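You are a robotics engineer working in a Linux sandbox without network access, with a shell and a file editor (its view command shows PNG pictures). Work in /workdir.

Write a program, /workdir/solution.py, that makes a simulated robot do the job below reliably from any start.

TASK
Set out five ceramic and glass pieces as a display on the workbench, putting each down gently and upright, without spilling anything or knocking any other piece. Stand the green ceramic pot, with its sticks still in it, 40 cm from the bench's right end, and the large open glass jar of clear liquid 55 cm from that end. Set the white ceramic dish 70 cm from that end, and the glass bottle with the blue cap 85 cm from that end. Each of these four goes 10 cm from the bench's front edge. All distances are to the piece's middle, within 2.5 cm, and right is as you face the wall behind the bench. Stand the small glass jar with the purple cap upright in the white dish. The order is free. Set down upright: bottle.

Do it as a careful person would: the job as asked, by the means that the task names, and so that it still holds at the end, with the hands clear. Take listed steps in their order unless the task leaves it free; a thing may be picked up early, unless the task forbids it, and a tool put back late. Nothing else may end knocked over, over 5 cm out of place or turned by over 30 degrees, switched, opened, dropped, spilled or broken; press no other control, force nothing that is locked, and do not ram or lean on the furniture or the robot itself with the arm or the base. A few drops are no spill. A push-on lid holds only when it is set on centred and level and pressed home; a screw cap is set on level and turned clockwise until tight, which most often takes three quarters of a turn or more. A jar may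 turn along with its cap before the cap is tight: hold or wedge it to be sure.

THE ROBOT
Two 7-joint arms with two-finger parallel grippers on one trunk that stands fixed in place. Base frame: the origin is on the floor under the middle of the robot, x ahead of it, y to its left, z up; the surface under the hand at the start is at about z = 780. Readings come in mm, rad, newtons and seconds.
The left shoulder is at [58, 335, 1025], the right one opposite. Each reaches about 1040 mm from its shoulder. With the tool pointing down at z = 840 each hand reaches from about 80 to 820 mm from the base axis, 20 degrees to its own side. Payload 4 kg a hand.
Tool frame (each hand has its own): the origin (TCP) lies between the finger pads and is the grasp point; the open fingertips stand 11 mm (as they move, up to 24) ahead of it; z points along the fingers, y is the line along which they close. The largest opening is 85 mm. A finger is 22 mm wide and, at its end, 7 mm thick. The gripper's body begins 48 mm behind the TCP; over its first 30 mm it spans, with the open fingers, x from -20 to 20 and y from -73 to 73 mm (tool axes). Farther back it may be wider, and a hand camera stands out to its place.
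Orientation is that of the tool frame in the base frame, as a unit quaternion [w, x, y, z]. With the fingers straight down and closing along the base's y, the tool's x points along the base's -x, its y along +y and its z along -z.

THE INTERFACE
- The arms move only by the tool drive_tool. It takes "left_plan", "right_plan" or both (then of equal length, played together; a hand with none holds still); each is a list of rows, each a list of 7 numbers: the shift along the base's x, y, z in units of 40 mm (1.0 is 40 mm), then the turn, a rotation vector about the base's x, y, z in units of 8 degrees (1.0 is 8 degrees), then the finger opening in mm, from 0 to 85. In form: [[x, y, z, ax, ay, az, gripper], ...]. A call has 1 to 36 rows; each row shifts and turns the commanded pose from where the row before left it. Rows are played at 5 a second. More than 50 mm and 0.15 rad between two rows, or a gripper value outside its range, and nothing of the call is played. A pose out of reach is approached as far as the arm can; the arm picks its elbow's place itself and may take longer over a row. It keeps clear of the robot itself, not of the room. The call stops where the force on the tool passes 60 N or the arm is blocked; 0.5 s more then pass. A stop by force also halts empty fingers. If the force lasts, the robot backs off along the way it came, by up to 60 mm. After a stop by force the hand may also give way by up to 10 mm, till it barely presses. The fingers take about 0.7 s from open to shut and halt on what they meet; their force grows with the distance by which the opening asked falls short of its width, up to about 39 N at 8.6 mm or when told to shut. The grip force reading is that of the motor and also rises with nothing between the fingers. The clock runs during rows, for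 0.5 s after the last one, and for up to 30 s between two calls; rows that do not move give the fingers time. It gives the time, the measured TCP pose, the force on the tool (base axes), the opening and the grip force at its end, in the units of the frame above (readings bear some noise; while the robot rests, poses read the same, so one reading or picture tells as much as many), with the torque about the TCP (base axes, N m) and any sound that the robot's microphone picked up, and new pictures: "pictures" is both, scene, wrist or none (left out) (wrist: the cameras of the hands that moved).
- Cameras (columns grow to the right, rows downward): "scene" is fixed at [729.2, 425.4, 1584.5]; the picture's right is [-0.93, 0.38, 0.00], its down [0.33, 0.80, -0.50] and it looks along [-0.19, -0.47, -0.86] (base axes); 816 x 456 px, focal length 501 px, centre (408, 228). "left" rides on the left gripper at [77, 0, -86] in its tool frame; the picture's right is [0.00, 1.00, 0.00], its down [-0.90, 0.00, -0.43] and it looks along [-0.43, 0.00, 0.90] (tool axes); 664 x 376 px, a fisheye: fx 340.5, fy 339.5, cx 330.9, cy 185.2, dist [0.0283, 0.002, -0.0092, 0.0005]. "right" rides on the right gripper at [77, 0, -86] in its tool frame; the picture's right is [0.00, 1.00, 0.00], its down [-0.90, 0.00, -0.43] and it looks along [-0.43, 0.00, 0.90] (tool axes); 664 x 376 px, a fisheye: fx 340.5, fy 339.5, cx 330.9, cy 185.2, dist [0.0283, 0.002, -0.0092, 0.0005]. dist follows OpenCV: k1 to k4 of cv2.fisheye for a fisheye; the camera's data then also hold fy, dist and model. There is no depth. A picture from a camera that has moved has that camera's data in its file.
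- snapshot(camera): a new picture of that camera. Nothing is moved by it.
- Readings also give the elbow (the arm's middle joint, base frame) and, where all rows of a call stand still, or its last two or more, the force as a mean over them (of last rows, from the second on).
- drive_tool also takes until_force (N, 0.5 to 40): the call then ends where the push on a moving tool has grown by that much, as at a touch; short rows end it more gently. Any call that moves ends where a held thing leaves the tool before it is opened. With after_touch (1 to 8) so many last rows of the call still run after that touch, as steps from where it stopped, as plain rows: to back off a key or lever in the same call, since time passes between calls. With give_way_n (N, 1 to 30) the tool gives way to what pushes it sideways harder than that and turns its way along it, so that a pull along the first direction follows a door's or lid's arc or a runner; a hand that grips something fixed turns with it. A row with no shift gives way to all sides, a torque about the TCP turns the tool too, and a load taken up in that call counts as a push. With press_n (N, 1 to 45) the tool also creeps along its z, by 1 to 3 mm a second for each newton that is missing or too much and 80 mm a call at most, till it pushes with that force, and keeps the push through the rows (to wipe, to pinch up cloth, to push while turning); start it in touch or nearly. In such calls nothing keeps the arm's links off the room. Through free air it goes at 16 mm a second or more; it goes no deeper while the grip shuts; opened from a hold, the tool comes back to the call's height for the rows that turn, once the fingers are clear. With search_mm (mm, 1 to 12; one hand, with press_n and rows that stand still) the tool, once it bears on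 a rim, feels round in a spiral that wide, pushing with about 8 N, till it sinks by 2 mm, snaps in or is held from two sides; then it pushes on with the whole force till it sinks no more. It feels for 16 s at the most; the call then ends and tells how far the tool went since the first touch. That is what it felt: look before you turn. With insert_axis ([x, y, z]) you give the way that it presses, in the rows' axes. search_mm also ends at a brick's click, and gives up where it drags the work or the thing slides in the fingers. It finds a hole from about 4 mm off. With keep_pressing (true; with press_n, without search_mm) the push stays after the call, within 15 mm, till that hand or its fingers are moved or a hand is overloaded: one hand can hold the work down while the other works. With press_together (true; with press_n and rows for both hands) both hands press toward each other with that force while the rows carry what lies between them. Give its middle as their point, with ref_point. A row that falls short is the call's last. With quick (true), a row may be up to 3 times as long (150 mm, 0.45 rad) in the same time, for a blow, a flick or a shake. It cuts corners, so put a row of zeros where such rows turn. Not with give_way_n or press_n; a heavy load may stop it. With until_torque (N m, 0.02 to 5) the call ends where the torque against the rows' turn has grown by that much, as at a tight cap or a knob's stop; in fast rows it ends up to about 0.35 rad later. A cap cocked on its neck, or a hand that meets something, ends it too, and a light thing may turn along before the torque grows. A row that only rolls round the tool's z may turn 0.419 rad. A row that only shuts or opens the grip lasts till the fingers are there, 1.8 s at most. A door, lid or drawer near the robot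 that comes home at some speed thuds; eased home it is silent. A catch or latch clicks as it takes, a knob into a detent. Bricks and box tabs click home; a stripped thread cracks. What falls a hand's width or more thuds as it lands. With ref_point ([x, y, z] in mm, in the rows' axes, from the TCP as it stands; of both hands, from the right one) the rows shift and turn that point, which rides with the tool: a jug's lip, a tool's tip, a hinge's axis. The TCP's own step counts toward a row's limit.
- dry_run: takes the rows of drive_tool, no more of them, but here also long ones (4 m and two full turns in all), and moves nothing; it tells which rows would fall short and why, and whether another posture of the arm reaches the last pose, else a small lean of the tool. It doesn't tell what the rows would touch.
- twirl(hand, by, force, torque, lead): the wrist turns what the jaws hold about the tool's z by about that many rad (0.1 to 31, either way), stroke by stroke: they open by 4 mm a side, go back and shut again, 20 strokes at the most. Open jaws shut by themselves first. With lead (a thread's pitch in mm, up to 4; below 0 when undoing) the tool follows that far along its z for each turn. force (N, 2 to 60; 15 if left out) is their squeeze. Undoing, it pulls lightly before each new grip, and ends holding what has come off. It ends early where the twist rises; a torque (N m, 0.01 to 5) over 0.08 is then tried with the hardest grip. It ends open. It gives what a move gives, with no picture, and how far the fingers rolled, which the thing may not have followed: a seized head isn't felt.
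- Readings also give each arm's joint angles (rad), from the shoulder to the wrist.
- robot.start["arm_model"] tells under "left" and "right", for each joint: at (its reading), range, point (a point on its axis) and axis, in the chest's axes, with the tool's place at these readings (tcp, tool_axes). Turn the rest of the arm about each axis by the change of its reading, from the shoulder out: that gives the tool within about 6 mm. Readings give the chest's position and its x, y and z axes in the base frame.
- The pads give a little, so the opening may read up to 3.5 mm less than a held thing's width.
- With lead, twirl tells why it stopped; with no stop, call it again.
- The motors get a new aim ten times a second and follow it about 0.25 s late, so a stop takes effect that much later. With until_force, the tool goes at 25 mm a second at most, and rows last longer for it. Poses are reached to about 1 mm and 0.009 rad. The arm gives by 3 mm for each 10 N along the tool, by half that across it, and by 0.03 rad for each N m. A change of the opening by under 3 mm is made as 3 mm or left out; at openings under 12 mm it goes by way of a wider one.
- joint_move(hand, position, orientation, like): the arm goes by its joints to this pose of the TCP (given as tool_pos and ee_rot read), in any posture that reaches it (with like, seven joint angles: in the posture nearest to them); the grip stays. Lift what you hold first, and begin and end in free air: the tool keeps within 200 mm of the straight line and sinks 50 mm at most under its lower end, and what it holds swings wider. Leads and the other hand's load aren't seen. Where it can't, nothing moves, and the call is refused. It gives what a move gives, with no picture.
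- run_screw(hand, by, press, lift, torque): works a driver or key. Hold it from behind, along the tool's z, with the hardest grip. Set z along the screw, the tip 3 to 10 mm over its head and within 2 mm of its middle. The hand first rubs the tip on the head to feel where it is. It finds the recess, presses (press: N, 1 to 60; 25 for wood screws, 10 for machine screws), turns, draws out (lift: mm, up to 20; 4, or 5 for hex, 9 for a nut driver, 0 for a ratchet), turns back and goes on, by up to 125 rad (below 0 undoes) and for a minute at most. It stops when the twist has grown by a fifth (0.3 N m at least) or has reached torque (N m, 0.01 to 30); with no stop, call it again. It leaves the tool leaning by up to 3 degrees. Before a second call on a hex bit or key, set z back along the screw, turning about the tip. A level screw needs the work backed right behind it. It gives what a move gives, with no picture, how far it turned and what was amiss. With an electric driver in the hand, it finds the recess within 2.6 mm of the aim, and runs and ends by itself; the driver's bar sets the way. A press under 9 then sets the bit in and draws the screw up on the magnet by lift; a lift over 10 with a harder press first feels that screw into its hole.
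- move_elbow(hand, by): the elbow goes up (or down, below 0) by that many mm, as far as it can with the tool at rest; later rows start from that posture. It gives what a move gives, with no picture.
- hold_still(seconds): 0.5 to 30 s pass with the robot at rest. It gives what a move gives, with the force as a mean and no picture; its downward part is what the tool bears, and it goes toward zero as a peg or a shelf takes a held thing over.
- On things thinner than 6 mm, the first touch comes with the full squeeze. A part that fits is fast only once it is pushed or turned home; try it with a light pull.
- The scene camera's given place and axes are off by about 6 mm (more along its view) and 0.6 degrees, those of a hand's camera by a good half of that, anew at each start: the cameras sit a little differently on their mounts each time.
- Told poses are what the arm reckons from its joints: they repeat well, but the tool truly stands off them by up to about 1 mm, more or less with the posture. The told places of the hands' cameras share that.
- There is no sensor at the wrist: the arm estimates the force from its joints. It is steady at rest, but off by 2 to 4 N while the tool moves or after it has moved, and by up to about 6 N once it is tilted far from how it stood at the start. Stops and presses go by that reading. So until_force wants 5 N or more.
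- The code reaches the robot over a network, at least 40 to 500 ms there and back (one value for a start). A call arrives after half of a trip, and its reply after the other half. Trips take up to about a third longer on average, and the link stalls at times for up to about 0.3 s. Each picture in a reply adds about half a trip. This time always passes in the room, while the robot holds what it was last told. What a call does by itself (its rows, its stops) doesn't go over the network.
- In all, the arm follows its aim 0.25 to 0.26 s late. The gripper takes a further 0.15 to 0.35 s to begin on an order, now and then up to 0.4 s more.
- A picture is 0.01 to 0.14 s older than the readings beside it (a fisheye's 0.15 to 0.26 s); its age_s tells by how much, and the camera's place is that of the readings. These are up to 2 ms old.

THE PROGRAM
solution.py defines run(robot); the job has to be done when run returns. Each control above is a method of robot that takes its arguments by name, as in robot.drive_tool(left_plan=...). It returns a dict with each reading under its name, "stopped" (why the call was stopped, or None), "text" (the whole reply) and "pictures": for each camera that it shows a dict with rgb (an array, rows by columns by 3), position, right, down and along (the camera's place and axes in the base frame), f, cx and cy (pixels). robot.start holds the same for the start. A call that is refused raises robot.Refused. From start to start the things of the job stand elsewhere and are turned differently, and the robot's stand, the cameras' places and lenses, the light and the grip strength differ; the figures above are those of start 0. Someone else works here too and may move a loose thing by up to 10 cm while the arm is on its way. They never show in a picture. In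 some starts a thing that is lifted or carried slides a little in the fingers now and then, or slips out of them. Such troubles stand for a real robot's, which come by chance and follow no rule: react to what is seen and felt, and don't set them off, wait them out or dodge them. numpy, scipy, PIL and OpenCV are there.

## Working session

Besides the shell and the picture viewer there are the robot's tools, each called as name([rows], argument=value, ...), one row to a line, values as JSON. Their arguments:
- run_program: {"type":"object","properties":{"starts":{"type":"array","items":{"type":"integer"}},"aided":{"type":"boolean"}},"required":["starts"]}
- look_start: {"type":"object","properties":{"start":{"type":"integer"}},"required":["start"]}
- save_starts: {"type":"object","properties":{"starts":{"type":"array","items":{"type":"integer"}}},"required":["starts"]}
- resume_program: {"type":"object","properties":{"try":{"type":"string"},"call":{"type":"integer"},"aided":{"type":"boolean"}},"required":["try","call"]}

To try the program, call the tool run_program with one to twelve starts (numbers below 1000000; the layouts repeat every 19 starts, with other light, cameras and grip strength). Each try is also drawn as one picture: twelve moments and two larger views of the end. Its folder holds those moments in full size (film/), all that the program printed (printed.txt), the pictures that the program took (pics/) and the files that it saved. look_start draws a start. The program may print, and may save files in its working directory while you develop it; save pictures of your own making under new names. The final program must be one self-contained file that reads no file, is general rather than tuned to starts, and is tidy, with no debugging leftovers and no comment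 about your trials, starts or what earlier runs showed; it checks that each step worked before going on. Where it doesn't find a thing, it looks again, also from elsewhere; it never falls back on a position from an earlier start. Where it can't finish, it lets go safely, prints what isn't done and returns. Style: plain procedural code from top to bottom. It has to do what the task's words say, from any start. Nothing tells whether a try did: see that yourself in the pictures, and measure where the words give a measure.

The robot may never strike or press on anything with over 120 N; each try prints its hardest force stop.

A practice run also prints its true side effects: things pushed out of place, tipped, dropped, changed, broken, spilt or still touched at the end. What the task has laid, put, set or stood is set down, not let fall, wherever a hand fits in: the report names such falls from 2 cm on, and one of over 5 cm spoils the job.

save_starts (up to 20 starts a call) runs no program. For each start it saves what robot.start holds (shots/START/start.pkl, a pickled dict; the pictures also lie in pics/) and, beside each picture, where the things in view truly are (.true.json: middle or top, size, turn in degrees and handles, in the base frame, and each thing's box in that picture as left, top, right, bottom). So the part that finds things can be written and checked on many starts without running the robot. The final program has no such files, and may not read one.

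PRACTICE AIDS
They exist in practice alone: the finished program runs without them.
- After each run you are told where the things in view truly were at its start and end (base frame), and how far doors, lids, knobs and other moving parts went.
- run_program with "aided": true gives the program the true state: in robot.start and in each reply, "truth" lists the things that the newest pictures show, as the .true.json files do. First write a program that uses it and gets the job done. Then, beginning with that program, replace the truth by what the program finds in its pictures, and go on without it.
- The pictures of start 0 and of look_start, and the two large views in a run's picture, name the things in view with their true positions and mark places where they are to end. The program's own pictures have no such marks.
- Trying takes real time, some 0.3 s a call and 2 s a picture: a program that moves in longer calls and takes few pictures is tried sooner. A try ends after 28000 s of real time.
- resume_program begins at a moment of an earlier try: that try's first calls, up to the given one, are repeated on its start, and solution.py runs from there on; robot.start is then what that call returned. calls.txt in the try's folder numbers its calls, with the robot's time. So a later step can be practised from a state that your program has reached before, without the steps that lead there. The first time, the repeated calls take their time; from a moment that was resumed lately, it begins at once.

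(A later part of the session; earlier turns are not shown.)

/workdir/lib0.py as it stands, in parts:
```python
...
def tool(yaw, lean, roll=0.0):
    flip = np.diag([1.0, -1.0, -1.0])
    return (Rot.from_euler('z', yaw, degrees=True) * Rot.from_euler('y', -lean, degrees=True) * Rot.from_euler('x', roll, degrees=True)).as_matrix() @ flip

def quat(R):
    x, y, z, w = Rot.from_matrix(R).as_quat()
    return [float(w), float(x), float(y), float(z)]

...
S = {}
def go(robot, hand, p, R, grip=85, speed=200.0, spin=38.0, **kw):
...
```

run_program(starts=[15], aided=true)

```text
start 15: the program ran to its end; ended at 104 s after 53 calls; force stops 0; side effects: none; picture: runs/002_start15/film.png
truly, at the start (base frame, mm): brush pot middle [750.0, -210.0, 822.0], turned -90.0 degrees; workbench top [660.0, 220.0, 780.0], turned -90.0 degrees; rinsing jar middle [755.0, -115.0, 823.0], turned -164.0 degrees; thinner dish middle [583.0, 42.0, 792.0], turned -136.0 degrees; thinner bottle middle [591.0, 330.0, 826.0], turned -66.0 degrees; cement jar middle [750.0, 230.0, 806.0], turned -90.0 degrees; thinner bottle cap middle [591.0, 330.0, 870.0], turned -66.0 degrees; cement jar cap middle [750.0, 230.0, 830.0], turned -90.0 degrees
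truly, at the end (base frame, mm): brush pot middle [750.0, -210.0, 822.0], turned -90.0 degrees; workbench top [660.0, 220.0, 780.0], turned -90.0 degrees; rinsing jar middle [755.0, -115.0, 823.0], turned -164.0 degrees; thinner dish middle [583.0, 42.0, 792.0], turned -136.0 degrees; thinner bottle middle [591.0, 330.0, 826.0], turned -66.0 degrees; cement jar middle [750.0, 230.0, 806.0], turned -90.0 degrees; thinner bottle cap middle [591.0, 330.0, 870.0], turned -66.0 degrees; cement jar cap middle [750.0, 230.0, 830.0], turned -90.0 degrees
truly, parts that move: front left wheel turns from 0 (shut) to 360 (open) degrees: -0 at the start, -0 to -0 on the way, -0 at the end; rear left wheel turns from 0 (shut) to 360 (open) degrees: -0 at the start, -0 to -0 on the way, -0 at the end
 0.6 -0.3  0. ] [-0.31  0.18 -0.19] [0.452, 0.403, -0.082, 1.398, 0.288, 0.976, -0.639] [-0.9, -1.1, -0.6] 85.1 0.0
time_s: 63.4
left_tool_pos: [600.6, 99.7, 1060.0]
left_ee_rot: [0.003, 0.977, -0.001, 0.215]
left_ft_force: [-0.9, -1.1, -0.6]
left_moment: [0.03, -0.25, 0.03]
left_grip_width: 85.1
left_finger_force: 0.0
left_joint angles: [0.452, 0.403, -0.082, 1.398, 0.288, 0.976, -0.639]
left_elbow: [209.9, 262.9, 1411.9]
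right_tool_pos: [449.9, -455.3, 1080.1]
right_ee_rot: [0.0, 0.976, -0.001, 0.218]
right_ft_force: [1.3, 1.8, -0.4]
right_moment: [-0.16, 0.17, -0.1]
right_grip_width: 85.1
right_finger_force: 0.1
right_joint angles: [0.269, -0.072, 0.681, 1.901, -0.164, 0.899, 0.494]
right_elbow: [35.9, -344.0, 1445.0]
left joints allow a turn about the tool's z of: [4.189, -3.316]
chest position: [-0.1, 0.1, 1024.8]
chest axes: [[1.0, 0.0, 0.0], [0.0, 1.0, 0.0], [0.0, 0.0, 1.0]]
left err [-0.5  0.7 -0.2] [ 0.22 -0.07  0.05] [0.654, 0.422, -0.044, 1.604, 0.41, 0.812, -0.929] [0.5, -1.9, -0.8] 85.1 0.1
left err [ 0.2 -0.3 -0.1] [ 0.09 -0.28  0.13] [0.035, 0.504, -0.522, 1.744, 0.209, 0.539, 0.176] [-1.8, -1.2, -0.9] 85.1 0.0
left err [-0.2  0.3 -0.1] [-0.32  0.11 -0.19] [1.154, 0.684, 0.483, 1.518, 0.38, 0.864, -1.545] [-1.2, -1.4, -0.3] 85.1 0.0
left err [ 0.  -0.1  1. ] [-0.1  -0.25  0.22] [1.154, 0.613, 0.483, 1.426, 0.377, 1.012, -1.48] [-0.9, -1.0, -1.0] 85.1 0.0
left err [-0.2  0.4 -0.7] [ 0.14 -0.29 -0.09] [0.218, 0.581, 0.051, 1.335, 0.073, 0.792, -0.22] [-1.3, -0.7, -1.1] 85.1 0.0
left err [ 0.3 -0.2  0.2] [0.33 0.01 0.16] [-0.239, 0.764, -0.403, 1.225, -0.024, 0.873, 0.784] [-0.5, -1.1, 0.0] 85.1 0.0
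left err [-0.6 -0.3 -0.1] [-0.15 -0.11 -0.15] [0.742, 0.763, 0.634, 1.426, 0.049, 0.635, -0.902] [-0.8, -0.5, -0.1] 85.1 0.1
left err [ 0.2 -0.3  0.7] [-0.33 -0.12 -0.35] [0.737, 0.691, 0.635, 1.333, 0.063, 0.78, -0.862] [-0.4, -0.9, -0.8] 85.1 0.1
left err [-0.4  0.  -0.5] [0.34 0.04 0.07] [0.215, 0.22, 0.262, 1.909, -0.115, 0.585, 0.11] [0.0, -1.2, 0.6] 85.1 0.1
left err [0.6 0.6 0.2] [ 0.12 -0.    0.5 ] [-0.422, 0.438, -0.188, 1.775, -0.435, 0.754, 1.333] [0.0, 0.3, 0.6] 85.1 0.1
left err [ 0.2 -0.5 -0.1] [ 0.12 -0.   -0.32] [1.093, 0.559, 1.121, 2.075, -0.41, 0.312, -0.326] [0.7, -2.0, 0.1] 85.1 0.1
left err [-0.2  0.6  0.7] [-0.01 -0.19 -0.12] [1.236, 0.494, 1.316, 1.984, -0.305, 0.499, -0.375] [0.5, -1.2, -0.5] 85.1 0.0
left err [ 0.4 -0.6 -0.2] [-0.22  0.18 -0.05] [2.122, 0.183, 2.433, 1.958, -0.307, 0.925, 0.429] [-0.5, -0.3, -0.8] 85.1 0.0
```

```bash
cd /workdir && ls runs/002_start15 runs/002_start15/pics | head -60; head -c 5000 runs/002_start15/printed.txt; python3 - <<'EOF'
import pickle,cv2,numpy as np
D=pickle.load(open('/workdir/runs/002_start15/data.pkl','rb'))
ims=[d['pic']['rgb'][...,::-1] for d in D if d['cam']!='scene']
print(len(ims))
cv2.imwrite('/tmp/a.png',np.vstack([np.hstack(ims[i:i+3]) for i in (0,3,6)]))
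cv2.imwrite('/tmp/b.png',np.vstack([np.hstack(ims[i:i+3]) for i in (9,12,15,18)]))
EOF
```

```text
runs/002_start15:
calls.txt
data.pkl
film
film.png
pics
printed.txt
solution.py

runs/002_start15/pics:
000_left.json
000_left.png
000_right.json
000_right.png
000_scene.json
000_scene.png
005_scene.json
005_scene.png
007_right.json
007_right.png
010_right.json
010_right.png
012_right.json
012_right.png
015_right.json
015_right.png
017_right.json
017_right.png
020_right.json
020_right.png
023_right.json
023_right.png
026_right.json
026_right.png
028_right.json
028_right.png
034_left.json
034_left.png
036_left.json
036_left.png
039_left.json
039_left.png
041_left.json
041_left.png
044_left.json
044_left.png
046_left.json
046_left.png
050_left.json
050_left.png
053_left.json
053_left.png
055_left.json
055_left.png
059_left.json
059_left.png
062_left.json
062_left.png
064_left.json
064_left.png
<class 'list'> ['brush pot', 'workbench', 'rinsing jar', 'thinner dish', 'thinner bottle', 'cement jar', 'thinner bottle cap', 'cement jar cap']
time_s: 8.7
left_tool_pos: [485.0, 245.2, 1035.6]
left_ee_rot: [-0.001, -0.001, 1.0, 0.0]
left_ft_force: [0.7, -0.2, -1.0]
left_moment: [0.1, 0.04, -0.01]
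left_grip_width: 85.1
left_finger_force: 0.1
left_joint angles: [-0.274, 0.393, -0.684, 1.497, 0.25, 1.342, 2.71]
left_elbow: [208.9, 378.9, 1414.9]
right_tool_pos: [560.3, -449.9, 1080.3]
right_ee_rot: [0.001, 0.977, 0.001, 0.214]
right_ft_force: [0.0, 1.2, -1.3]
right_moment: [-0.04, -0.16, -0.11]
right_grip_width: 85.1
right_finger_force: 0.0
right_joint angles: [-0.386, 0.206, -0.087, 1.609, -0.134, 0.918, 0.365]
right_elbow: [137.0, -366.9, 1437.0]
chest position: [-0.1, 0.1, 1024.8]
chest axes: [[1.0, 0.0, 0.0], [0.0, 1.0, 0.0], [0.0, 0.0, 1.0]]
time_s: 16.4
left_tool_pos: [560.3, 450.3, 1080.1]
left_ee_rot: [-0.001, 0.976, 0.001, 0.216]
left_ft_force: [-0.1, -1.3, 0.3]
left_moment: [0.08, -0.24, 0.03]
left_grip_width: 85.1
left_finger_force: 0.1
left_joint angles: [-0.34, 0.201, -0.03, 1.616, -0.154, 0.915, 0.379]
left_elbow: [136.9, 362.9, 1436.8]
right_tool_pos: [560.3, -450.2, 1080.2]
right_ee_rot: [0.001, 0.977, 0.001, 0.214]
right_ft_force: [0.0, 1.7, -1.0]
right_moment: [-0.15, -0.08, -0.09]
right_grip_width: 85.1
right_finger_force: 0.0
right_joint angles: [-0.386, 0.206, -0.087, 1.609, -0.134, 0.918, 0.365]
right_elbow: [137.0, -366.9, 1437.0]
chest position: [-0.1, 0.1, 1024.8]
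chest axes: [[1.0, 0.0, 0.0], [0.0, 1.0, 0.0], [0.0, 0.0, 1.0]]
{'stopped': None, 'text': 'taken', 'taken': ''}
right err [-0.2 -0.7 -1.1] [ 0.22 -0.29  0.05] [-0.696, 0.522, -0.045, 1.213, -0.281, 1.07, 0.756] [0.4, 2.3, -0.7] 85.1 0.0
right err [-0.7  1.3  0.9] [ 0.   -0.29  0.  ] [-0.213, 0.271, -0.054, 1.592, -0.075, 0.845, 0.202] [0.1, -0.2, -1.7] 85.1 0.1
right err [ 0.7 -0.4 -0.4] [-0.22  0.29 -0.05] [0.368, 0.354, -0.061, 1.47, 0.243, 0.935, -0.527] [0.6, 0.8, -1.9] 85.1 0.1
time_s: 26.5
left_tool_pos: [560.2, 450.4, 1079.9]
left_ee_rot: [-0.001, 0.976, 0.001, 0.216]
left_ft_force: [-0.6, -0.8, -0.2]
left_moment: [0.01, -0.19, 0.01]
left_grip_width: 85.1
left_finger_force: 0.0
left_joint angles: [-0.34, 0.201, -0.03, 1.616, -0.154, 0.915, 0.379]
left_elbow: [136.9, 362.9, 1436.8]
right_tool_pos: [600.7, -150.4, 1059.6]
right_ee_rot: [0.002, 0.977, 0.0, 0.214]
right_ft_force: [0.6, 0.8, -1.9]
right_moment: [-0.11, -0.1, 0.04]
right_grip_width: 85.1
right_finger_force: 0.1
right_joint angles: [0.368, 0.354, -0.061, 1.47, 0.243, 0.935, -0.527]
right_elbow: [198.0, -283.1, 1419.9]
right joints allow a turn about the tool's z of: [3.491, -4.014]
chest position: [-0.1, 0.1, 1024.8]
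chest axes: [[1.0, 0.0, 0.0], [0.0, 1.0, 0.0], [0.0, 0.0, 1.0]]
right err [ 0.2 -0.1 -0.2] [0.   0.04 0.  ] [0.187, 0.597, -0.065, 1.309, 0.183, 0.817, -0.33] [-1.1, 2.8, -0.5] 85.1 0.0
right err [ 0.2 -0.7  0.7] [ 0.05  0.26 -0.02] [-0.257, 0.777, -0.513, 1.199, 0.087, 0.901, 0.675] [-0.6, 2.5, 0.7] 85.1 0.0
right err [-0.4  0.7 -0.7] [ 0.06 -0.12 -0.37] [0.695, 0.733, 0.489, 1.353, 0.227, 0.735, -1.052] [-0.3, 1.5, -0.7] 85.1 0.1
right err [-0.1  0.2  0.7] [ 0.02 -0.04  0.25] [0.682, 0.684, 0.476, 1.293, 0.223, 0.827, -1.002] [1.0, 1.1, -2.5] 85.1 0.1
right err [ 0.  -0.7 -0.4] [-0.14 -0.18  0.09] [0.456, 0.674, 0.133, 1.169, 0.094, 0.894, -0.41] [1.4, -0.1, -1.0] 85.1 0.1
right err [ 0.3 -0.1 -0.1] [-0.07 -0.03 -0.08] [0.0, 0.782, -0.332, 1.168, -0.003, 0.85, 0.59] [-0.3, 1.4, 0.1] 85.1 0.0
right err [-0.4  0.7  0.2] [-0.    0.04 -0.03] [0.846, 0.883, 0.604, 1.154, 0.08, 0.866, -1.077] [0.1, 2.3, -1.8] 85.1 0.1
right err [ 0.5 -0.1  0.4] [0.08 0.06 0.13] [0.829, 0.826, 0.6, 1.056, 0.087, 1.002, -1.028] [0.4, 1.8, -2.6] 85.1 0.1
right err [-0.2 -0.7  0. ] [ 0.05 -0.18 -0.22] [0.269, -0.072, 0.682, 1.901, -0.166, 0.901, 0.496] [1.1, 2.3, -0.3] 85.1 0.0
left err [ 0.2 -0.1  0.3] [-0.02  0.18  0.11] [-0.408, 0.339, -0.017, 1.491, -0.195, 0.916, 0.48] [-1.0, -1.7, -0.3] 85.1 0.0
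left err [-0.5 -0.3  0.1] [ 0.05 -0.29 -0.22] [0.044, 0.26, -0.033, 1.606, 0.052, 0.836, -0.098] [-0.2, -0.3, 0.1] 85.1 0.0
left err [ 0.6 -0.3  0. ] [-0.31  0.18 -0.19] [0.452, 0.403, -0.082, 1.398, 0.288, 0.976, -0.639] [-0.9, -1.1, -0.6] 85.1 0.0
time_s: 63.4
left_tool_pos: [600.6, 99.7, 1060.0]
left_ee_rot: [0.003, 0.977, -0.001, 0.215]
left_ft_force: [-0.9, -1.1, -0.6]
left_moment: [0.03, -0.25, 0.03]
left_grip_width: 85.1
left_finger_force: 0.0
left_joint angles: [0.452, 0.403, -0.082, 1.398, 0.288, 0.976, -0.639]
left_elbow: [209.9, 262.9, 1411.9]
right_tool_pos: [449.9, -455.3, 1080.1]
right_ee_rot: [0.0, 0.976, -0.001, 0.218]
right_ft_force: [1.3, 1.8, -0.4]
right_moment: [-0.16, 0.17, -0.1]
right_grip_width: 85.1
right_finger_force: 0.1
right_joint angles: [0.269, -0.072, 0.681, 1.901, -0.164, 0.899, 0.494]
right_elbow: [35.9, -344.0, 1445.0]
left joints allow a turn about the tool's z of: [4.189, -3.316]
chest position: [-0.1, 0.1, 1024.8]
chest axes: [[1.0, 0.21
```

View /tmp/a.png

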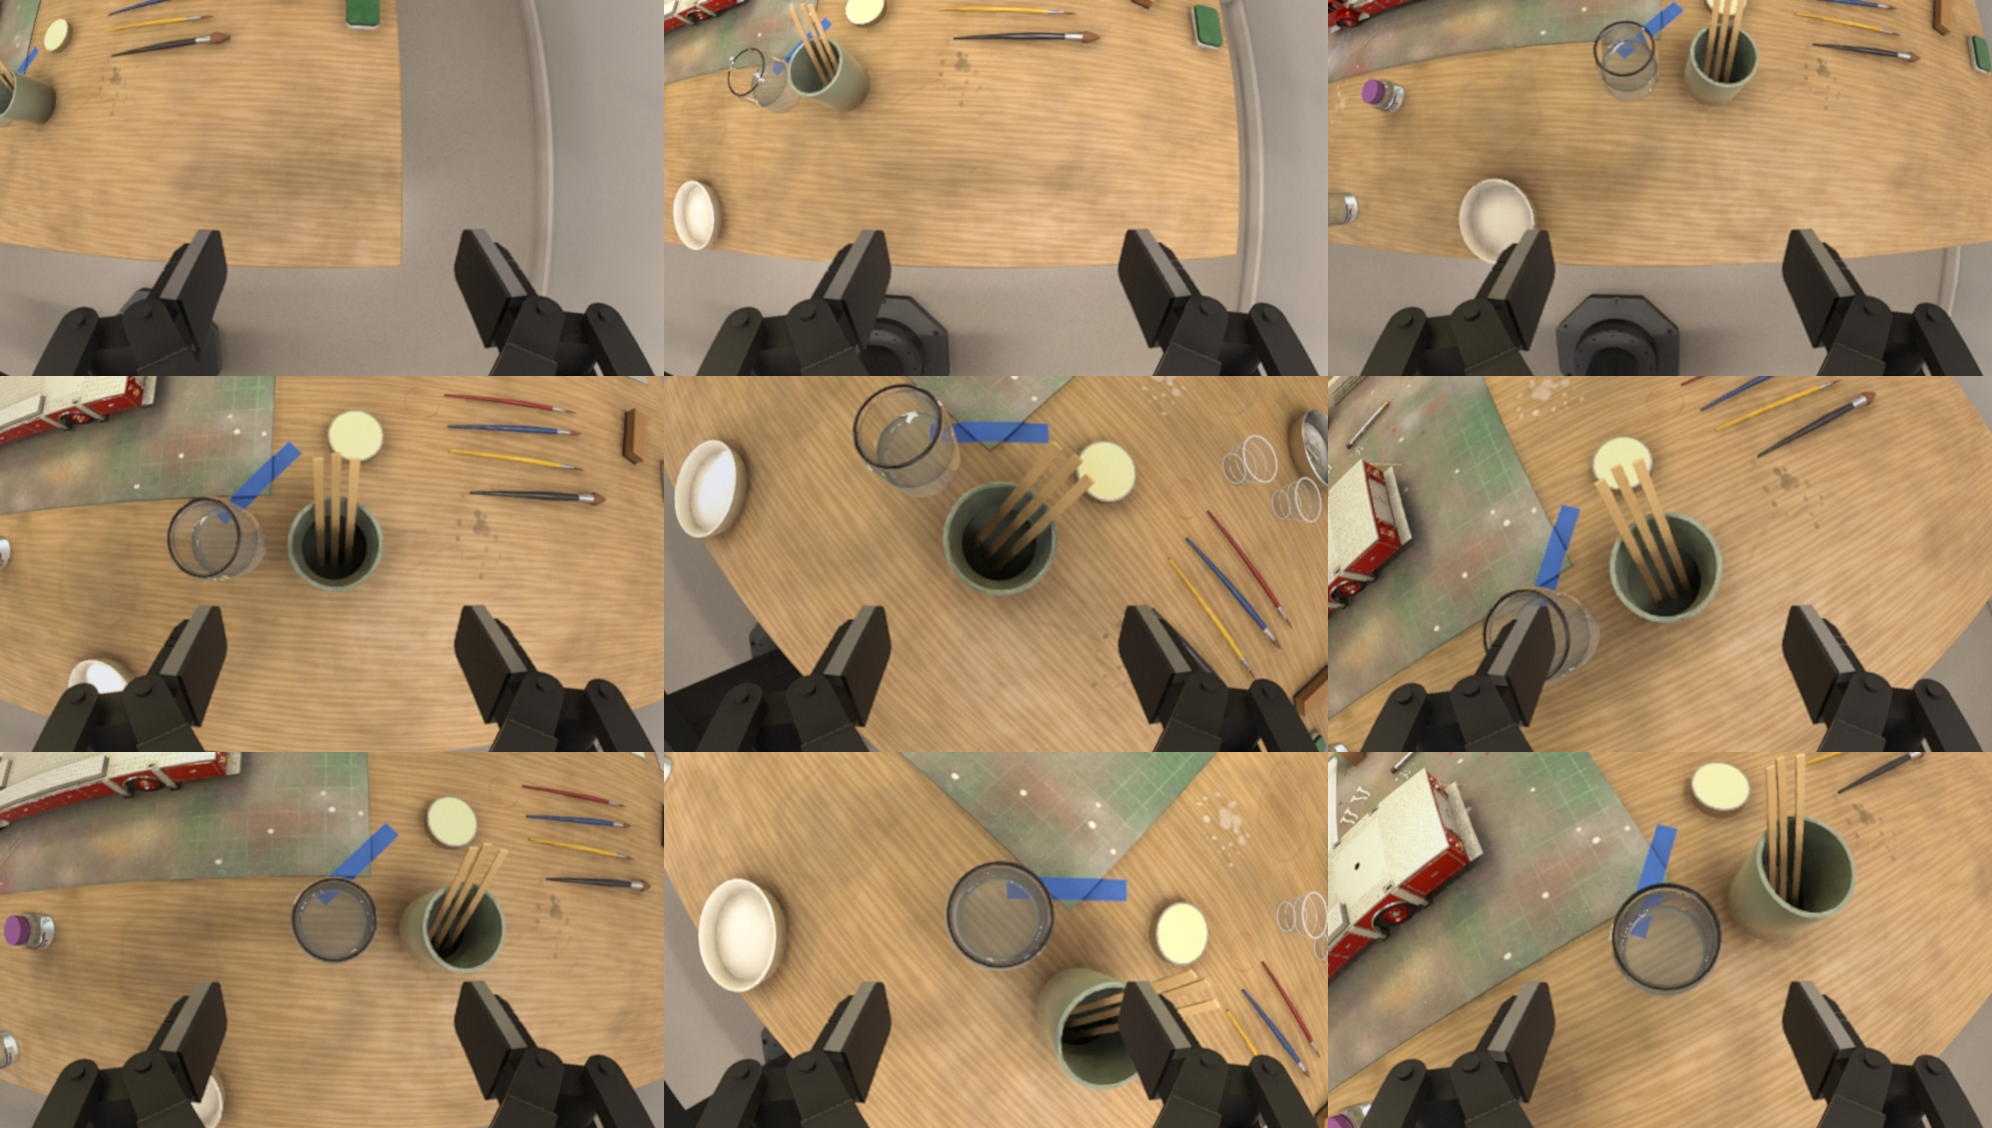

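View /tmp/b.png

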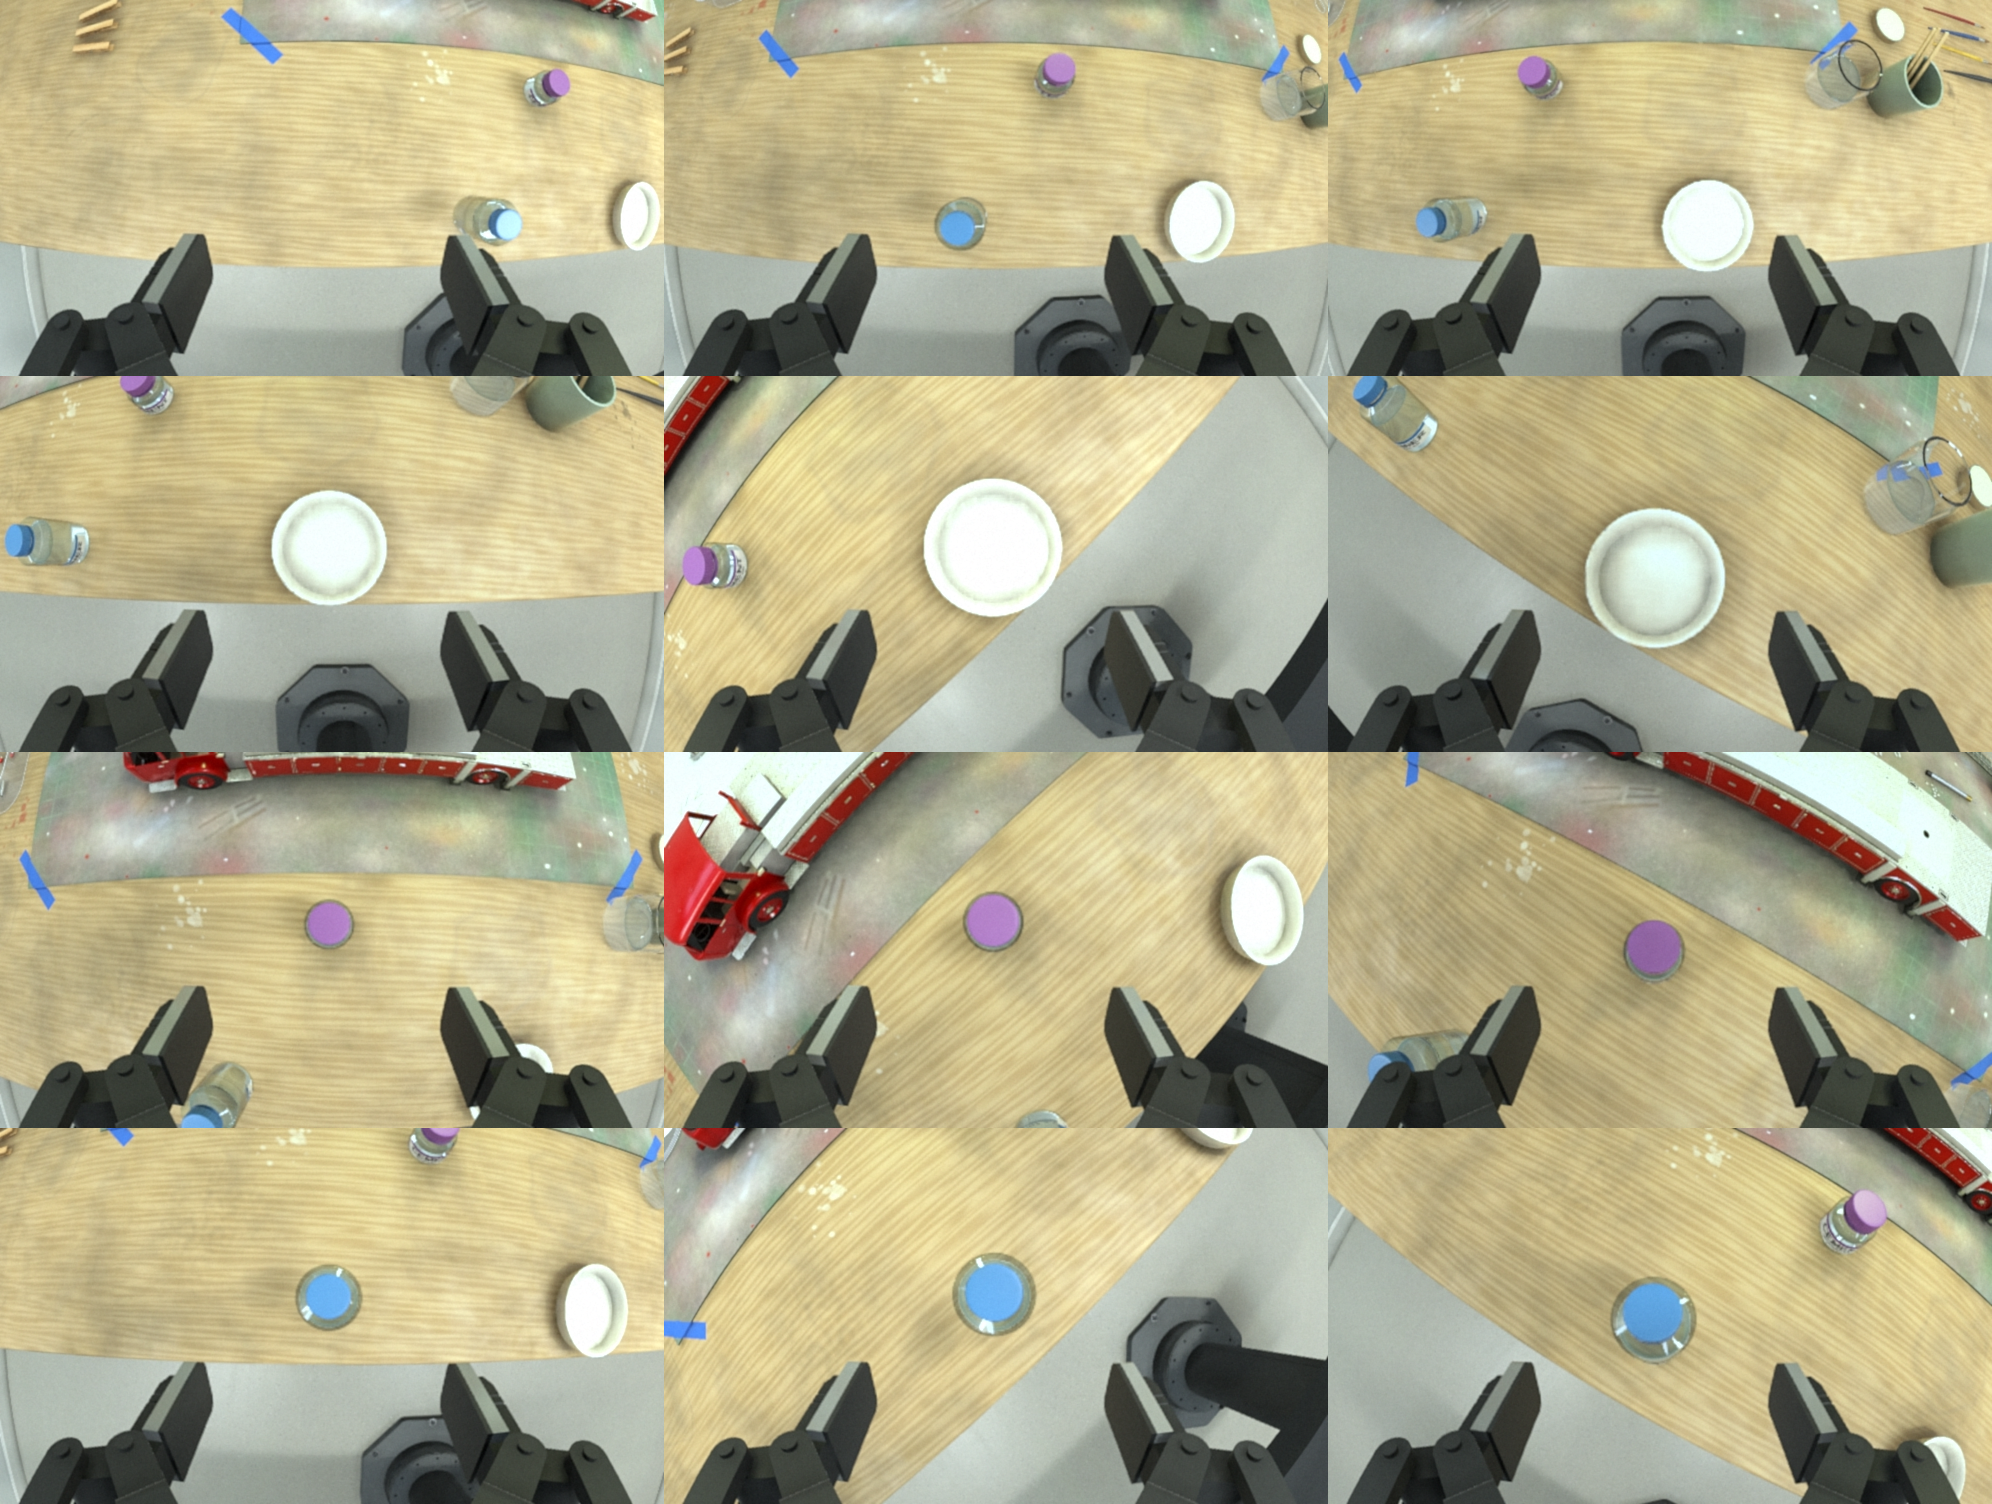

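```bash
cd /workdir && cat lib0.py > solution.py; cat >> solution.py <<'EOF'

def run(robot):
    S['r'] = robot.start
    T = {t['name']: t for t in robot.start['truth']}
    def truth(name, cam='scene'):
        r = robot.snapshot(camera=cam)
        for t in r['truth']:
            T[t['name']] = t
            if t['name'] == name: print('   TRUTH', {k: t[k] for k in ('centre', 'tilt', 'yaw', 'foot_top_z', 'size')})
    def grip(hand, w, n=1):
        r = robot.drive_tool(**{hand + '_plan': [[0, 0, 0, 0, 0, 0, w]] * n})
        S['r'] = {**S['r'], **r}
        print('grip', w, r[hand + '_grip_width'], r[hand + '_finger_force'], r[hand + '_ft_force'], r[hand + '_moment'], r[hand+'_tool_pos'], r['time_s'])
    for hand, y in (('right', -450), ('left', 300)):
        r = robot.joint_move(hand=hand, position=[560, y, 1080], orientation=quat(tool(0, 25)), like=[0, 0.1, 0, 1.9, 0, 0.7, 0])
        S['r'] = {**S['r'], **r}
    hand = 'left'
    for roll in (14, 22, 6):
        c = np.array(T['thinner dish']['centre'], float)
        R = tool(-90, 0, roll)
        tip = np.array([c[0] - 46.5 + 13 * np.tan(np.radians(roll)), c[1], 780 + 12])
        p = tip - 24 * R[:, 2]
        print('ROLL', roll)
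        go(robot, hand, p + [0, 0, 120], R, 26)
        go(robot, hand, p + [0, 0, 25], R, 26, speed=80)
        go(robot, hand, p, R, 26, speed=25, until_force=6)
        truth('thinner dish', 'left')
        for w in (16, 12, 0):
            grip(hand, w)
        grip(hand, 0, 3)
        truth('thinner dish')
        go(robot, hand, p + [0, 0, 20], R, 0, speed=30)
        grip(hand, 0, 3)
        truth('thinner dish')
        truth('thinner dish', 'left')
        r = go(robot, hand, p + [0, 0, -6], R, 0, speed=10, until_force=5)
        print(r['text'][:300])
        grip(hand, 0, 3)
        truth('thinner dish')
        grip(hand, 26)
        go(robot, hand, p + [0, 0, 60], R, 26, speed=50)
        truth('thinner dish')
EOF
```

```text
(no output)
```

run_program(starts=[14], aided=true)

```text
start 14: the program ran to its end; ended at 114 s after 59 calls; force stops 0; side effects: none; picture: runs/003_start14/film.png
truly, at the start (base frame, mm): brush pot middle [700.0, -210.0, 822.0], turned -90.0 degrees; workbench top [610.0, 220.0, 780.0], turned -90.0 degrees; rinsing jar middle [664.0, -94.0, 823.0], turned -163.0 degrees; thinner dish middle [552.0, 48.0, 792.0], turned 138.0 degrees; thinner bottle middle [675.0, 386.0, 826.0], turned 150.0 degrees; cement jar middle [700.0, 230.0, 806.0], turned -90.0 degrees; stirring stick middle [715.0, -199.0, 847.0], turned -86.0 degrees; stirring stick middle [715.0, -221.0, 847.0], turned -94.0 degrees; stirring stick middle [717.0, -210.0, 846.0], turned -90.0 degrees; thinner bottle cap middle [675.0, 386.0, 870.0], turned 150.0 degrees; cement jar cap middle [700.0, 230.0, 830.0], turned -90.0 degrees; wax tin middle [805.0, -230.0, 787.0], turned -90.0 degrees; front left wheel middle [845.0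, 354.0, 804.0], turned to -0.0 degrees (shut 0.0, open 360.0); cement brush middle [795.0, -411.0, 783.0], turned -92.0 degrees; dusting brush middle [757.0, -434.0, 785.0], turned -89.0 degrees; boom rest middle [888.0, 303.0, 854.0], turned -89.0 degrees
truly, at the end (base frame, mm): brush pot middle [700.0, -210.0, 822.0], turned -90.0 degrees; workbench top [610.0, 220.0, 780.0], turned -90.0 degrees; rinsing jar middle [664.0, -94.0, 823.0], turned -163.0 degrees; thinner dish middle [557.0, 47.0, 792.0], turned 140.0 degrees; thinner bottle middle [675.0, 386.0, 826.0], turned 150.0 degrees; cement jar middle [700.0, 230.0, 806.0], turned -90.0 degrees; cement jar cap middle [700.0, 230.0, 830.0], turned -90.0 degrees; stirring stick middle [715.0, -199.0, 847.0], turned -86.0 degrees; stirring stick middle [717.0, -210.0, 846.0], turned -90.0 degrees; stirring stick middle [715.0, -221.0, 847.0], turned -94.0 degrees; dusting brush middle [757.0, -434.0, 785.0], turned -89.0 degrees; rear left wheel middle [858.0, 75.0, 804.0], turned to -0.0 degrees (shut 0.0, open 360.0); thinner bottle cap middle [675.0, 386.0, 870.0], turned 150.0 degrees; cement brush middle [795.0, -411.0, 783.0], turned -92.0 degrees; wide paint brush middle [830.0, -412.0, 784.0], turned -86.0 degrees; wax tin middle [805.0, -230.0, 787.0], turned -90.0 degrees
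truly, parts that move: front left wheel turns from 0 (shut) to 360 (open) degrees: -0 at the start, -0 to -0 on the way, -0 at the end; rear left wheel turns from 0 (shut) to 360 (open) degrees: -0 at the start, -0 to -0 on the way, -0 at the end
0.2] [-0.24  0.08 -0.01] [0.372, 0.588, -0.363, 1.459, 0.298, 1.058, 0.763] [-0.9, 0.6, -0.1] 25.9 0.1
left err [-0.3 -0.1 -0.8] [ 0.32 -0.    0.02] [0.407, 0.712, -0.309, 1.581, 0.367, 0.824, 0.691] [-1.1, 0.7, 2.0] 25.9 0.1
left err [0.  0.6 0.5] [-0.17  0.17  0.07] [0.405, 0.747, -0.3, 1.604, 0.379, 0.763, 0.682] [-1.4, 1.0, 1.8] 25.9 0.1
   TRUTH {'centre': [558.0, 47.0, 792.0], 'tilt': 0, 'yaw': 139.0, 'foot_top_z': [780.0, 805.0], 'size': [100.0, 98.0, 25.0]}
grip 16 16.1 0.1 [-1.5, 1.0, 1.8] [-0.26, -0.16, 0.11] [510.5, 47.5, 816.7] 93.1
grip 12 12.0 0.0 [-1.5, 1.0, 1.8] [-0.27, -0.16, 0.11] [510.5, 47.5, 816.6] 94.7
grip 0 4.3 28.7 [0.1, -0.5, 2.1] [-0.1, -0.37, -0.12] [510.3, 47.1, 817.0] 96.4
grip 0 4.3 28.0 [0.6, -0.5, 2.6] [-0.1, -0.43, -0.11] [510.2, 47.2, 816.7] 97.9
   TRUTH {'centre': [558.0, 47.0, 792.0], 'tilt': 0, 'yaw': 140.0, 'foot_top_z': [780.0, 805.0], 'size': [100.0, 98.0, 25.0]}
left err [ 0.   0.5 -0.5] [-0.    0.49 -0.  ] [0.396, 0.723, -0.314, 1.58, 0.363, 0.82, 0.7] [0.1, 0.1, -2.8] 3.6 28.5
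grip 0 3.6 28.1 [0.1, 0.1, -2.8] [-0.15, -0.03, -0.08] [510.4, 47.5, 835.2] 102.1
   TRUTH {'centre': [558.0, 47.0, 807.0], 'tilt': 5, 'yaw': 140.0, 'foot_top_z': [789.0, 825.0], 'size': [100.0, 98.0, 25.0]}
   TRUTH {'centre': [558.0, 47.0, 807.0], 'tilt': 5, 'yaw': 140.0, 'foot_top_z': [789.0, 825.0], 'size': [100.0, 98.0, 25.0]}
stopped stopped in row 11 (left hand): the force on the tool changed by as much as was asked; the commanded pose now lies on the row's line, as far along as the tool got
left err [-0.4  0.6 14.4] [-0.    0.65 -0.  ] [0.401, 0.738, -0.307, 1.59, 0.37, 0.794, 0.691] [-0.1, 0.9, 0.7] 3.6 27.6
time_s: 106.7
left_tool_pos: [510.0, 47.6, 824.3]
left_ee_rot: [0.033, -0.706, 0.706, -0.033]
left_ft_force: [-0.1, 0.9, 0.7]
left_moment: [-0.22, -0.07, 0.05]
left_grip_width: 3.6
left_finger_force: 27.6
left_joint angles: [0.401, 0.738, -0.307, 1.59, 0.37, 0.794, 0.691]
left_elbow: [322.1, 225.0, 
grip 0 3.6 28.6 [-0.1, 0.9, 0.7] [-0.23, -0.07, 0.04] [510.0, 47.6, 824.0] 108.2
   TRUTH {'centre': [557.0, 48.0, 796.0], 'tilt': 5, 'yaw': 140.0, 'foot_top_z': [778.0, 814.0], 'size': [100.0, 98.0, 25.0]}
grip 26 25.9 0.1 [-0.2, 0.9, 1.6] [-0.22, -0.12, 0.04] [510.0, 47.6, 824.0] 110.3
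left err [ 0.5 -0.5  0.8] [-0.16 -0.   -0.01] [0.384, 0.66, -0.337, 1.545, 0.339, 0.904, 0.721] [0.2, 0.3, -1.8] 25.9 0.1
   TRUTH {'centre': [557.0, 47.0, 792.0], 'tilt': 0, 'yaw': 140.0, 'foot_top_z': [780.0, 805.0], 'size': [100.0, 98.0, 25.0]}
```

```bash
cd /workdir && cut -c1-220 runs/003_start14/printed.txt | head -64; ls runs/003_start14/pics | grep png | tr '\n' ' '; head -30 runs/003_start14/calls.txt
```

```text
ROLL 14
left err [ 0.1  0.1 -0.5] [-0.36  0.19  0.28] [0.454, 0.504, -0.29, 1.623, 0.379, 0.878, 0.648] [0.0, 1.3, 0.1] 26.4 0.1
left err [ 0.2 -0.6  0.3] [0.2  0.11 0.35] [0.513, 0.639, -0.211, 1.738, 0.478, 0.639, 0.527] [-1.7, -1.0, 1.0] 26.4 0.1
left err [0.4 0.7 0.4] [ 0.1   0.11 -0.15] [0.527, 0.681, -0.185, 1.763, 0.508, 0.569, 0.503] [-0.8, -0.4, 2.2] 26.4 0.1
   TRUTH {'centre': [552.0, 48.0, 792.0], 'tilt': 0, 'yaw': 138.0, 'foot_top_z': [780.0, 805.0], 'size': [100.0, 98.0, 25.0]}
grip 16 16.3 0.1 [-0.7, -0.4, 2.2] [-0.23, -0.06, 0.09] [503.3, 48.7, 815.7] 29.4
grip 12 12.5 0.1 [-0.7, -0.4, 2.1] [-0.23, -0.06, 0.08] [503.3, 48.7, 815.7] 30.9
grip 0 4.1 28.3 [-0.9, -0.1, 2.0] [-0.23, -0.13, 0.19] [503.2, 48.9, 815.4] 32.4
grip 0 4.1 28.5 [-0.8, -0.2, 2.0] [-0.23, -0.14, 0.17] [503.3, 48.8, 815.4] 33.9
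   TRUTH {'centre': [554.0, 48.0, 794.0], 'tilt': 3, 'yaw': 138.0, 'foot_top_z': [779.0, 810.0], 'size': [100.0, 98.0, 25.0]}
left err [-0.4 -0.7 -0.2] [-0.06 -0.21 -0.17] [0.518, 0.644, -0.204, 1.754, 0.49, 0.611, 0.52] [-0.7, -0.1, -1.2] 4.1 27.5
grip 0 4.1 28.1 [-0.7, -0.1, -1.2] [-0.13, -0.05, -0.11] [502.5, 47.4, 834.7] 38.2
   TRUTH {'centre': [553.0, 47.0, 814.0], 'tilt': 3, 'yaw': 138.0, 'foot_top_z': [798.0, 830.0], 'size': [100.0, 98.0, 25.0]}
   TRUTH {'centre': [553.0, 47.0, 814.0], 'tilt': 3, 'yaw': 138.0, 'foot_top_z': [798.0, 830.0], 'size': [100.0, 98.0, 25.0]}
stopped stopped in row 17 (left hand): the force on the tool changed by as much as was asked; the commanded pose now lies on the row's line, as far along as the tool got
left err [-0.1 -0.6  5.8] [-0.06 -0.21 -0.17] [0.534, 0.679, -0.182, 1.768, 0.511, 0.562, 0.494] [-1.9, 1.3, 1.2] 4.1 28.5
time_s: 43.9
left_tool_pos: [502.8, 47.4, 815.1]
left_ee_rot: [0.087, -0.701, 0.703, -0.088]
left_ft_force: [-1.9, 1.3, 1.2]
left_moment: [-0.16, -0.19, 0.1]
left_grip_width: 4.1
left_finger_force: 28.5
left_joint angles: [0.534, 0.679, -0.182, 1.768, 0.511, 0.562, 0.494]
left_elbow: [290.0, 200.9, 
grip 0 4.1 29.0 [-1.8, 1.1, 0.7] [-0.17, -0.19, 0.1] [502.8, 47.4, 815.1] 45.4
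   TRUTH {'centre': [553.0, 47.0, 795.0], 'tilt': 3, 'yaw': 138.0, 'foot_top_z': [778.0, 811.0], 'size': [100.0, 98.0, 25.0]}
grip 26 25.9 0.1 [-2.1, -0.2, 2.1] [-0.11, -0.3, 0.17] [502.9, 47.5, 815.2] 48.0
left err [-0.3  0.3 -0.1] [-0.1  -0.21  0.15] [0.489, 0.581, -0.246, 1.712, 0.449, 0.716, 0.567] [-1.2, -0.5, -1.8] 25.9 0.1
   TRUTH {'centre': [554.0, 47.0, 792.0], 'tilt': 0, 'yaw': 139.0, 'foot_top_z': [780.0, 805.0], 'size': [100.0, 98.0, 25.0]}
ROLL 22
left err [-0.2 -0.4 -0.3] [ 0.08  0.16 -0.4 ] [0.564, 0.452, -0.204, 1.752, 0.525, 0.724, 0.485] [-0.7, -1.8, 0.3] 25.9 0.0
left err [0.6 0.3 0.1] [0.13 0.14 0.19] [0.658, 0.606, -0.072, 1.861, 0.668, 0.476, 0.288] [-1.4, -0.5, 2.1] 25.9 0.0
left err [-0.2  0.1  0.1] [ 0.05 -0.1   0.17] [0.703, 0.649, -0.01, 1.888, 0.716, 0.394, 0.218] [-0.4, 0.7, 1.3] 25.9 0.1
   TRUTH {'centre': [554.0, 47.0, 792.0], 'tilt': 0, 'yaw': 139.0, 'foot_top_z': [780.0, 805.0], 'size': [100.0, 98.0, 25.0]}
grip 16 16.1 0.0 [-1.0, 0.7, 1.5] [-0.14, -0.12, 0.03] [503.4, 47.1, 814.3] 61.1
grip 12 12.0 0.1 [-0.9, 0.7, 1.5] [-0.13, -0.12, 0.03] [503.4, 47.1, 814.2] 62.8
grip 0 4.1 28.5 [-0.4, 0.7, 1.4] [-0.2, 0.03, 0.02] [503.3, 47.4, 813.7] 64.3
grip 0 4.1 28.6 [-0.4, 0.7, 1.4] [-0.19, 0.03, 0.01] [503.3, 47.3, 813.8] 65.8
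   TRUTH {'centre': [556.0, 47.0, 801.0], 'tilt': 12, 'yaw': 138.0, 'foot_top_z': [775.0, 828.0], 'size': [100.0, 98.0, 25.0]}
left err [ 0.5 -0.6  0.2] [-0.03 -0.02  0.16] [0.67, 0.613, -0.056, 1.869, 0.682, 0.454, 0.267] [-1.9, 0.6, -1.6] 4.1 28.4
grip 0 4.1 28.6 [-2.0, 0.7, -1.6] [-0.12, -0.28, -0.14] [504.1, 46.5, 834.1] 70.3
   TRUTH {'centre': [557.0, 47.0, 821.0], 'tilt': 11, 'yaw': 138.0, 'foot_top_z': [796.0, 847.0], 'size': [100.0, 98.0, 25.0]}
   TRUTH {'centre': [557.0, 47.0, 821.0], 'tilt': 11, 'yaw': 138.0, 'foot_top_z': [796.0, 847.0], 'size': [100.0, 98.0, 25.0]}
stopped stopped in row 19 (left hand): the force on the tool changed by as much as was asked; the commanded pose now lies on the row's line, as far along as the tool got
left err [ 0.3 -0.1  5.1] [-0.02 -0.    0.08] [0.702, 0.653, -0.012, 1.887, 0.716, 0.394, 0.222] [-0.5, 0.6, 1.4] 4.1 28.5
time_s: 76.2
left_tool_pos: [504.1, 46.9, 813.4]
left_ee_rot: [-0.135, 0.695, -0.694, 0.135]
left_ft_force: [-0.5, 0.6, 1.4]
left_moment: [-0.3, -0.05, 0.15]
left_grip_width: 4.1
left_finger_force: 28.5
left_joint angles: [0.702, 0.653, -0.012, 1.887, 0.716, 0.394, 0.222]
left_elbow: [259.0, 169.1, 
grip 0 4.1 28.9 [-0.6, 0.6, 1.2] [-0.31, -0.04, 0.16] [504.1, 46.9, 813.4] 77.8
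   TRUTH {'centre': [557.0, 47.0, 801.0], 'tilt': 11, 'yaw': 138.0, 'foot_top_z': [775.0, 826.0], 'size': [100.0, 98.0, 25.0]}
grip 26 25.9 0.0 [-0.4, 0.1, 1.1] [-0.29, -0.09, 0.12] [504.1, 47.0, 813.4] 79.9
left err [ 0.4  0.4 -0.3] [-0.02 -0.    0.08] [0.62, 0.541, -0.126, 1.833, 0.621, 0.56, 0.351] [0.1, -0.9, 0.0] 25.9 0.0
   TRUTH {'centre': [558.0, 47.0, 792.0], 'tilt': 0, 'yaw': 139.0, 'foot_top_z': [780.0, 805.0], 'size': [100.0, 98.0, 25.0]}
ROLL 6
left err [-0.4 -0.7  0.2] [-0.24  0.08 -0.01] [0.372, 0.588, -0.363, 1.459, 0.298, 1.058, 0.763] [-0.9, 0.6, -0.1] 25.9 0.1
left err [-0.3 -0.1 -0.8] [ 0.32 -0.    0.02] [0.407, 0.712, -0.309, 1.581, 0.367, 0.824, 0.691] [-1.1, 0.7, 2.0] 25.9 0.1
left err [0.  0.6 0.5] [-0.17  0.17  0.07] [0.405, 0.747, -0.3, 1.604, 0.379, 0.763, 0.682] [-1.4, 1.0, 1.8] 25.9 0.1
000_left.png 000_right.png 000_scene.png 009_left.png 015_scene.png 018_scene.png 019_left.png 023_scene.png 027_scene.png 032_left.png 038_scene.png 041_scene.png 042_left.png 046_scene.png 049_scene.png 054_left.png 060_scene.png 063_scene.png 064_left.png 068_scene.png 071_scene.png 1 7.1 s joint_move
2 16.5 s joint_move
3 21.2 s drive_tool
4 24.1 s drive_tool
5 26.8 s drive_tool
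6 27.3 s snapshot
7 29.4 s drive_tool
8 30.9 s drive_tool
9 32.4 s drive_tool
10 33.9 s drive_tool
11 34.3 s snapshot
12 36.6 s drive_tool
13 38.2 s drive_tool
14 38.6 s snapshot
15 39.2 s snapshot
16 43.9 s drive_tool
17 45.4 s drive_tool
18 45.8 s snapshot
19 48.0 s drive_tool
20 51.1 s drive_tool
21 51.4 s snapshot
22 53.3 s drive_tool
23 56.3 s drive_tool
24 59.0 s drive_tool
25 59.4 s snapshot
26 61.1 s drive_tool
27 62.8 s drive_tool
28 64.3 s drive_tool
29 65.8 s drive_tool
30 66.3 s snapshot
```

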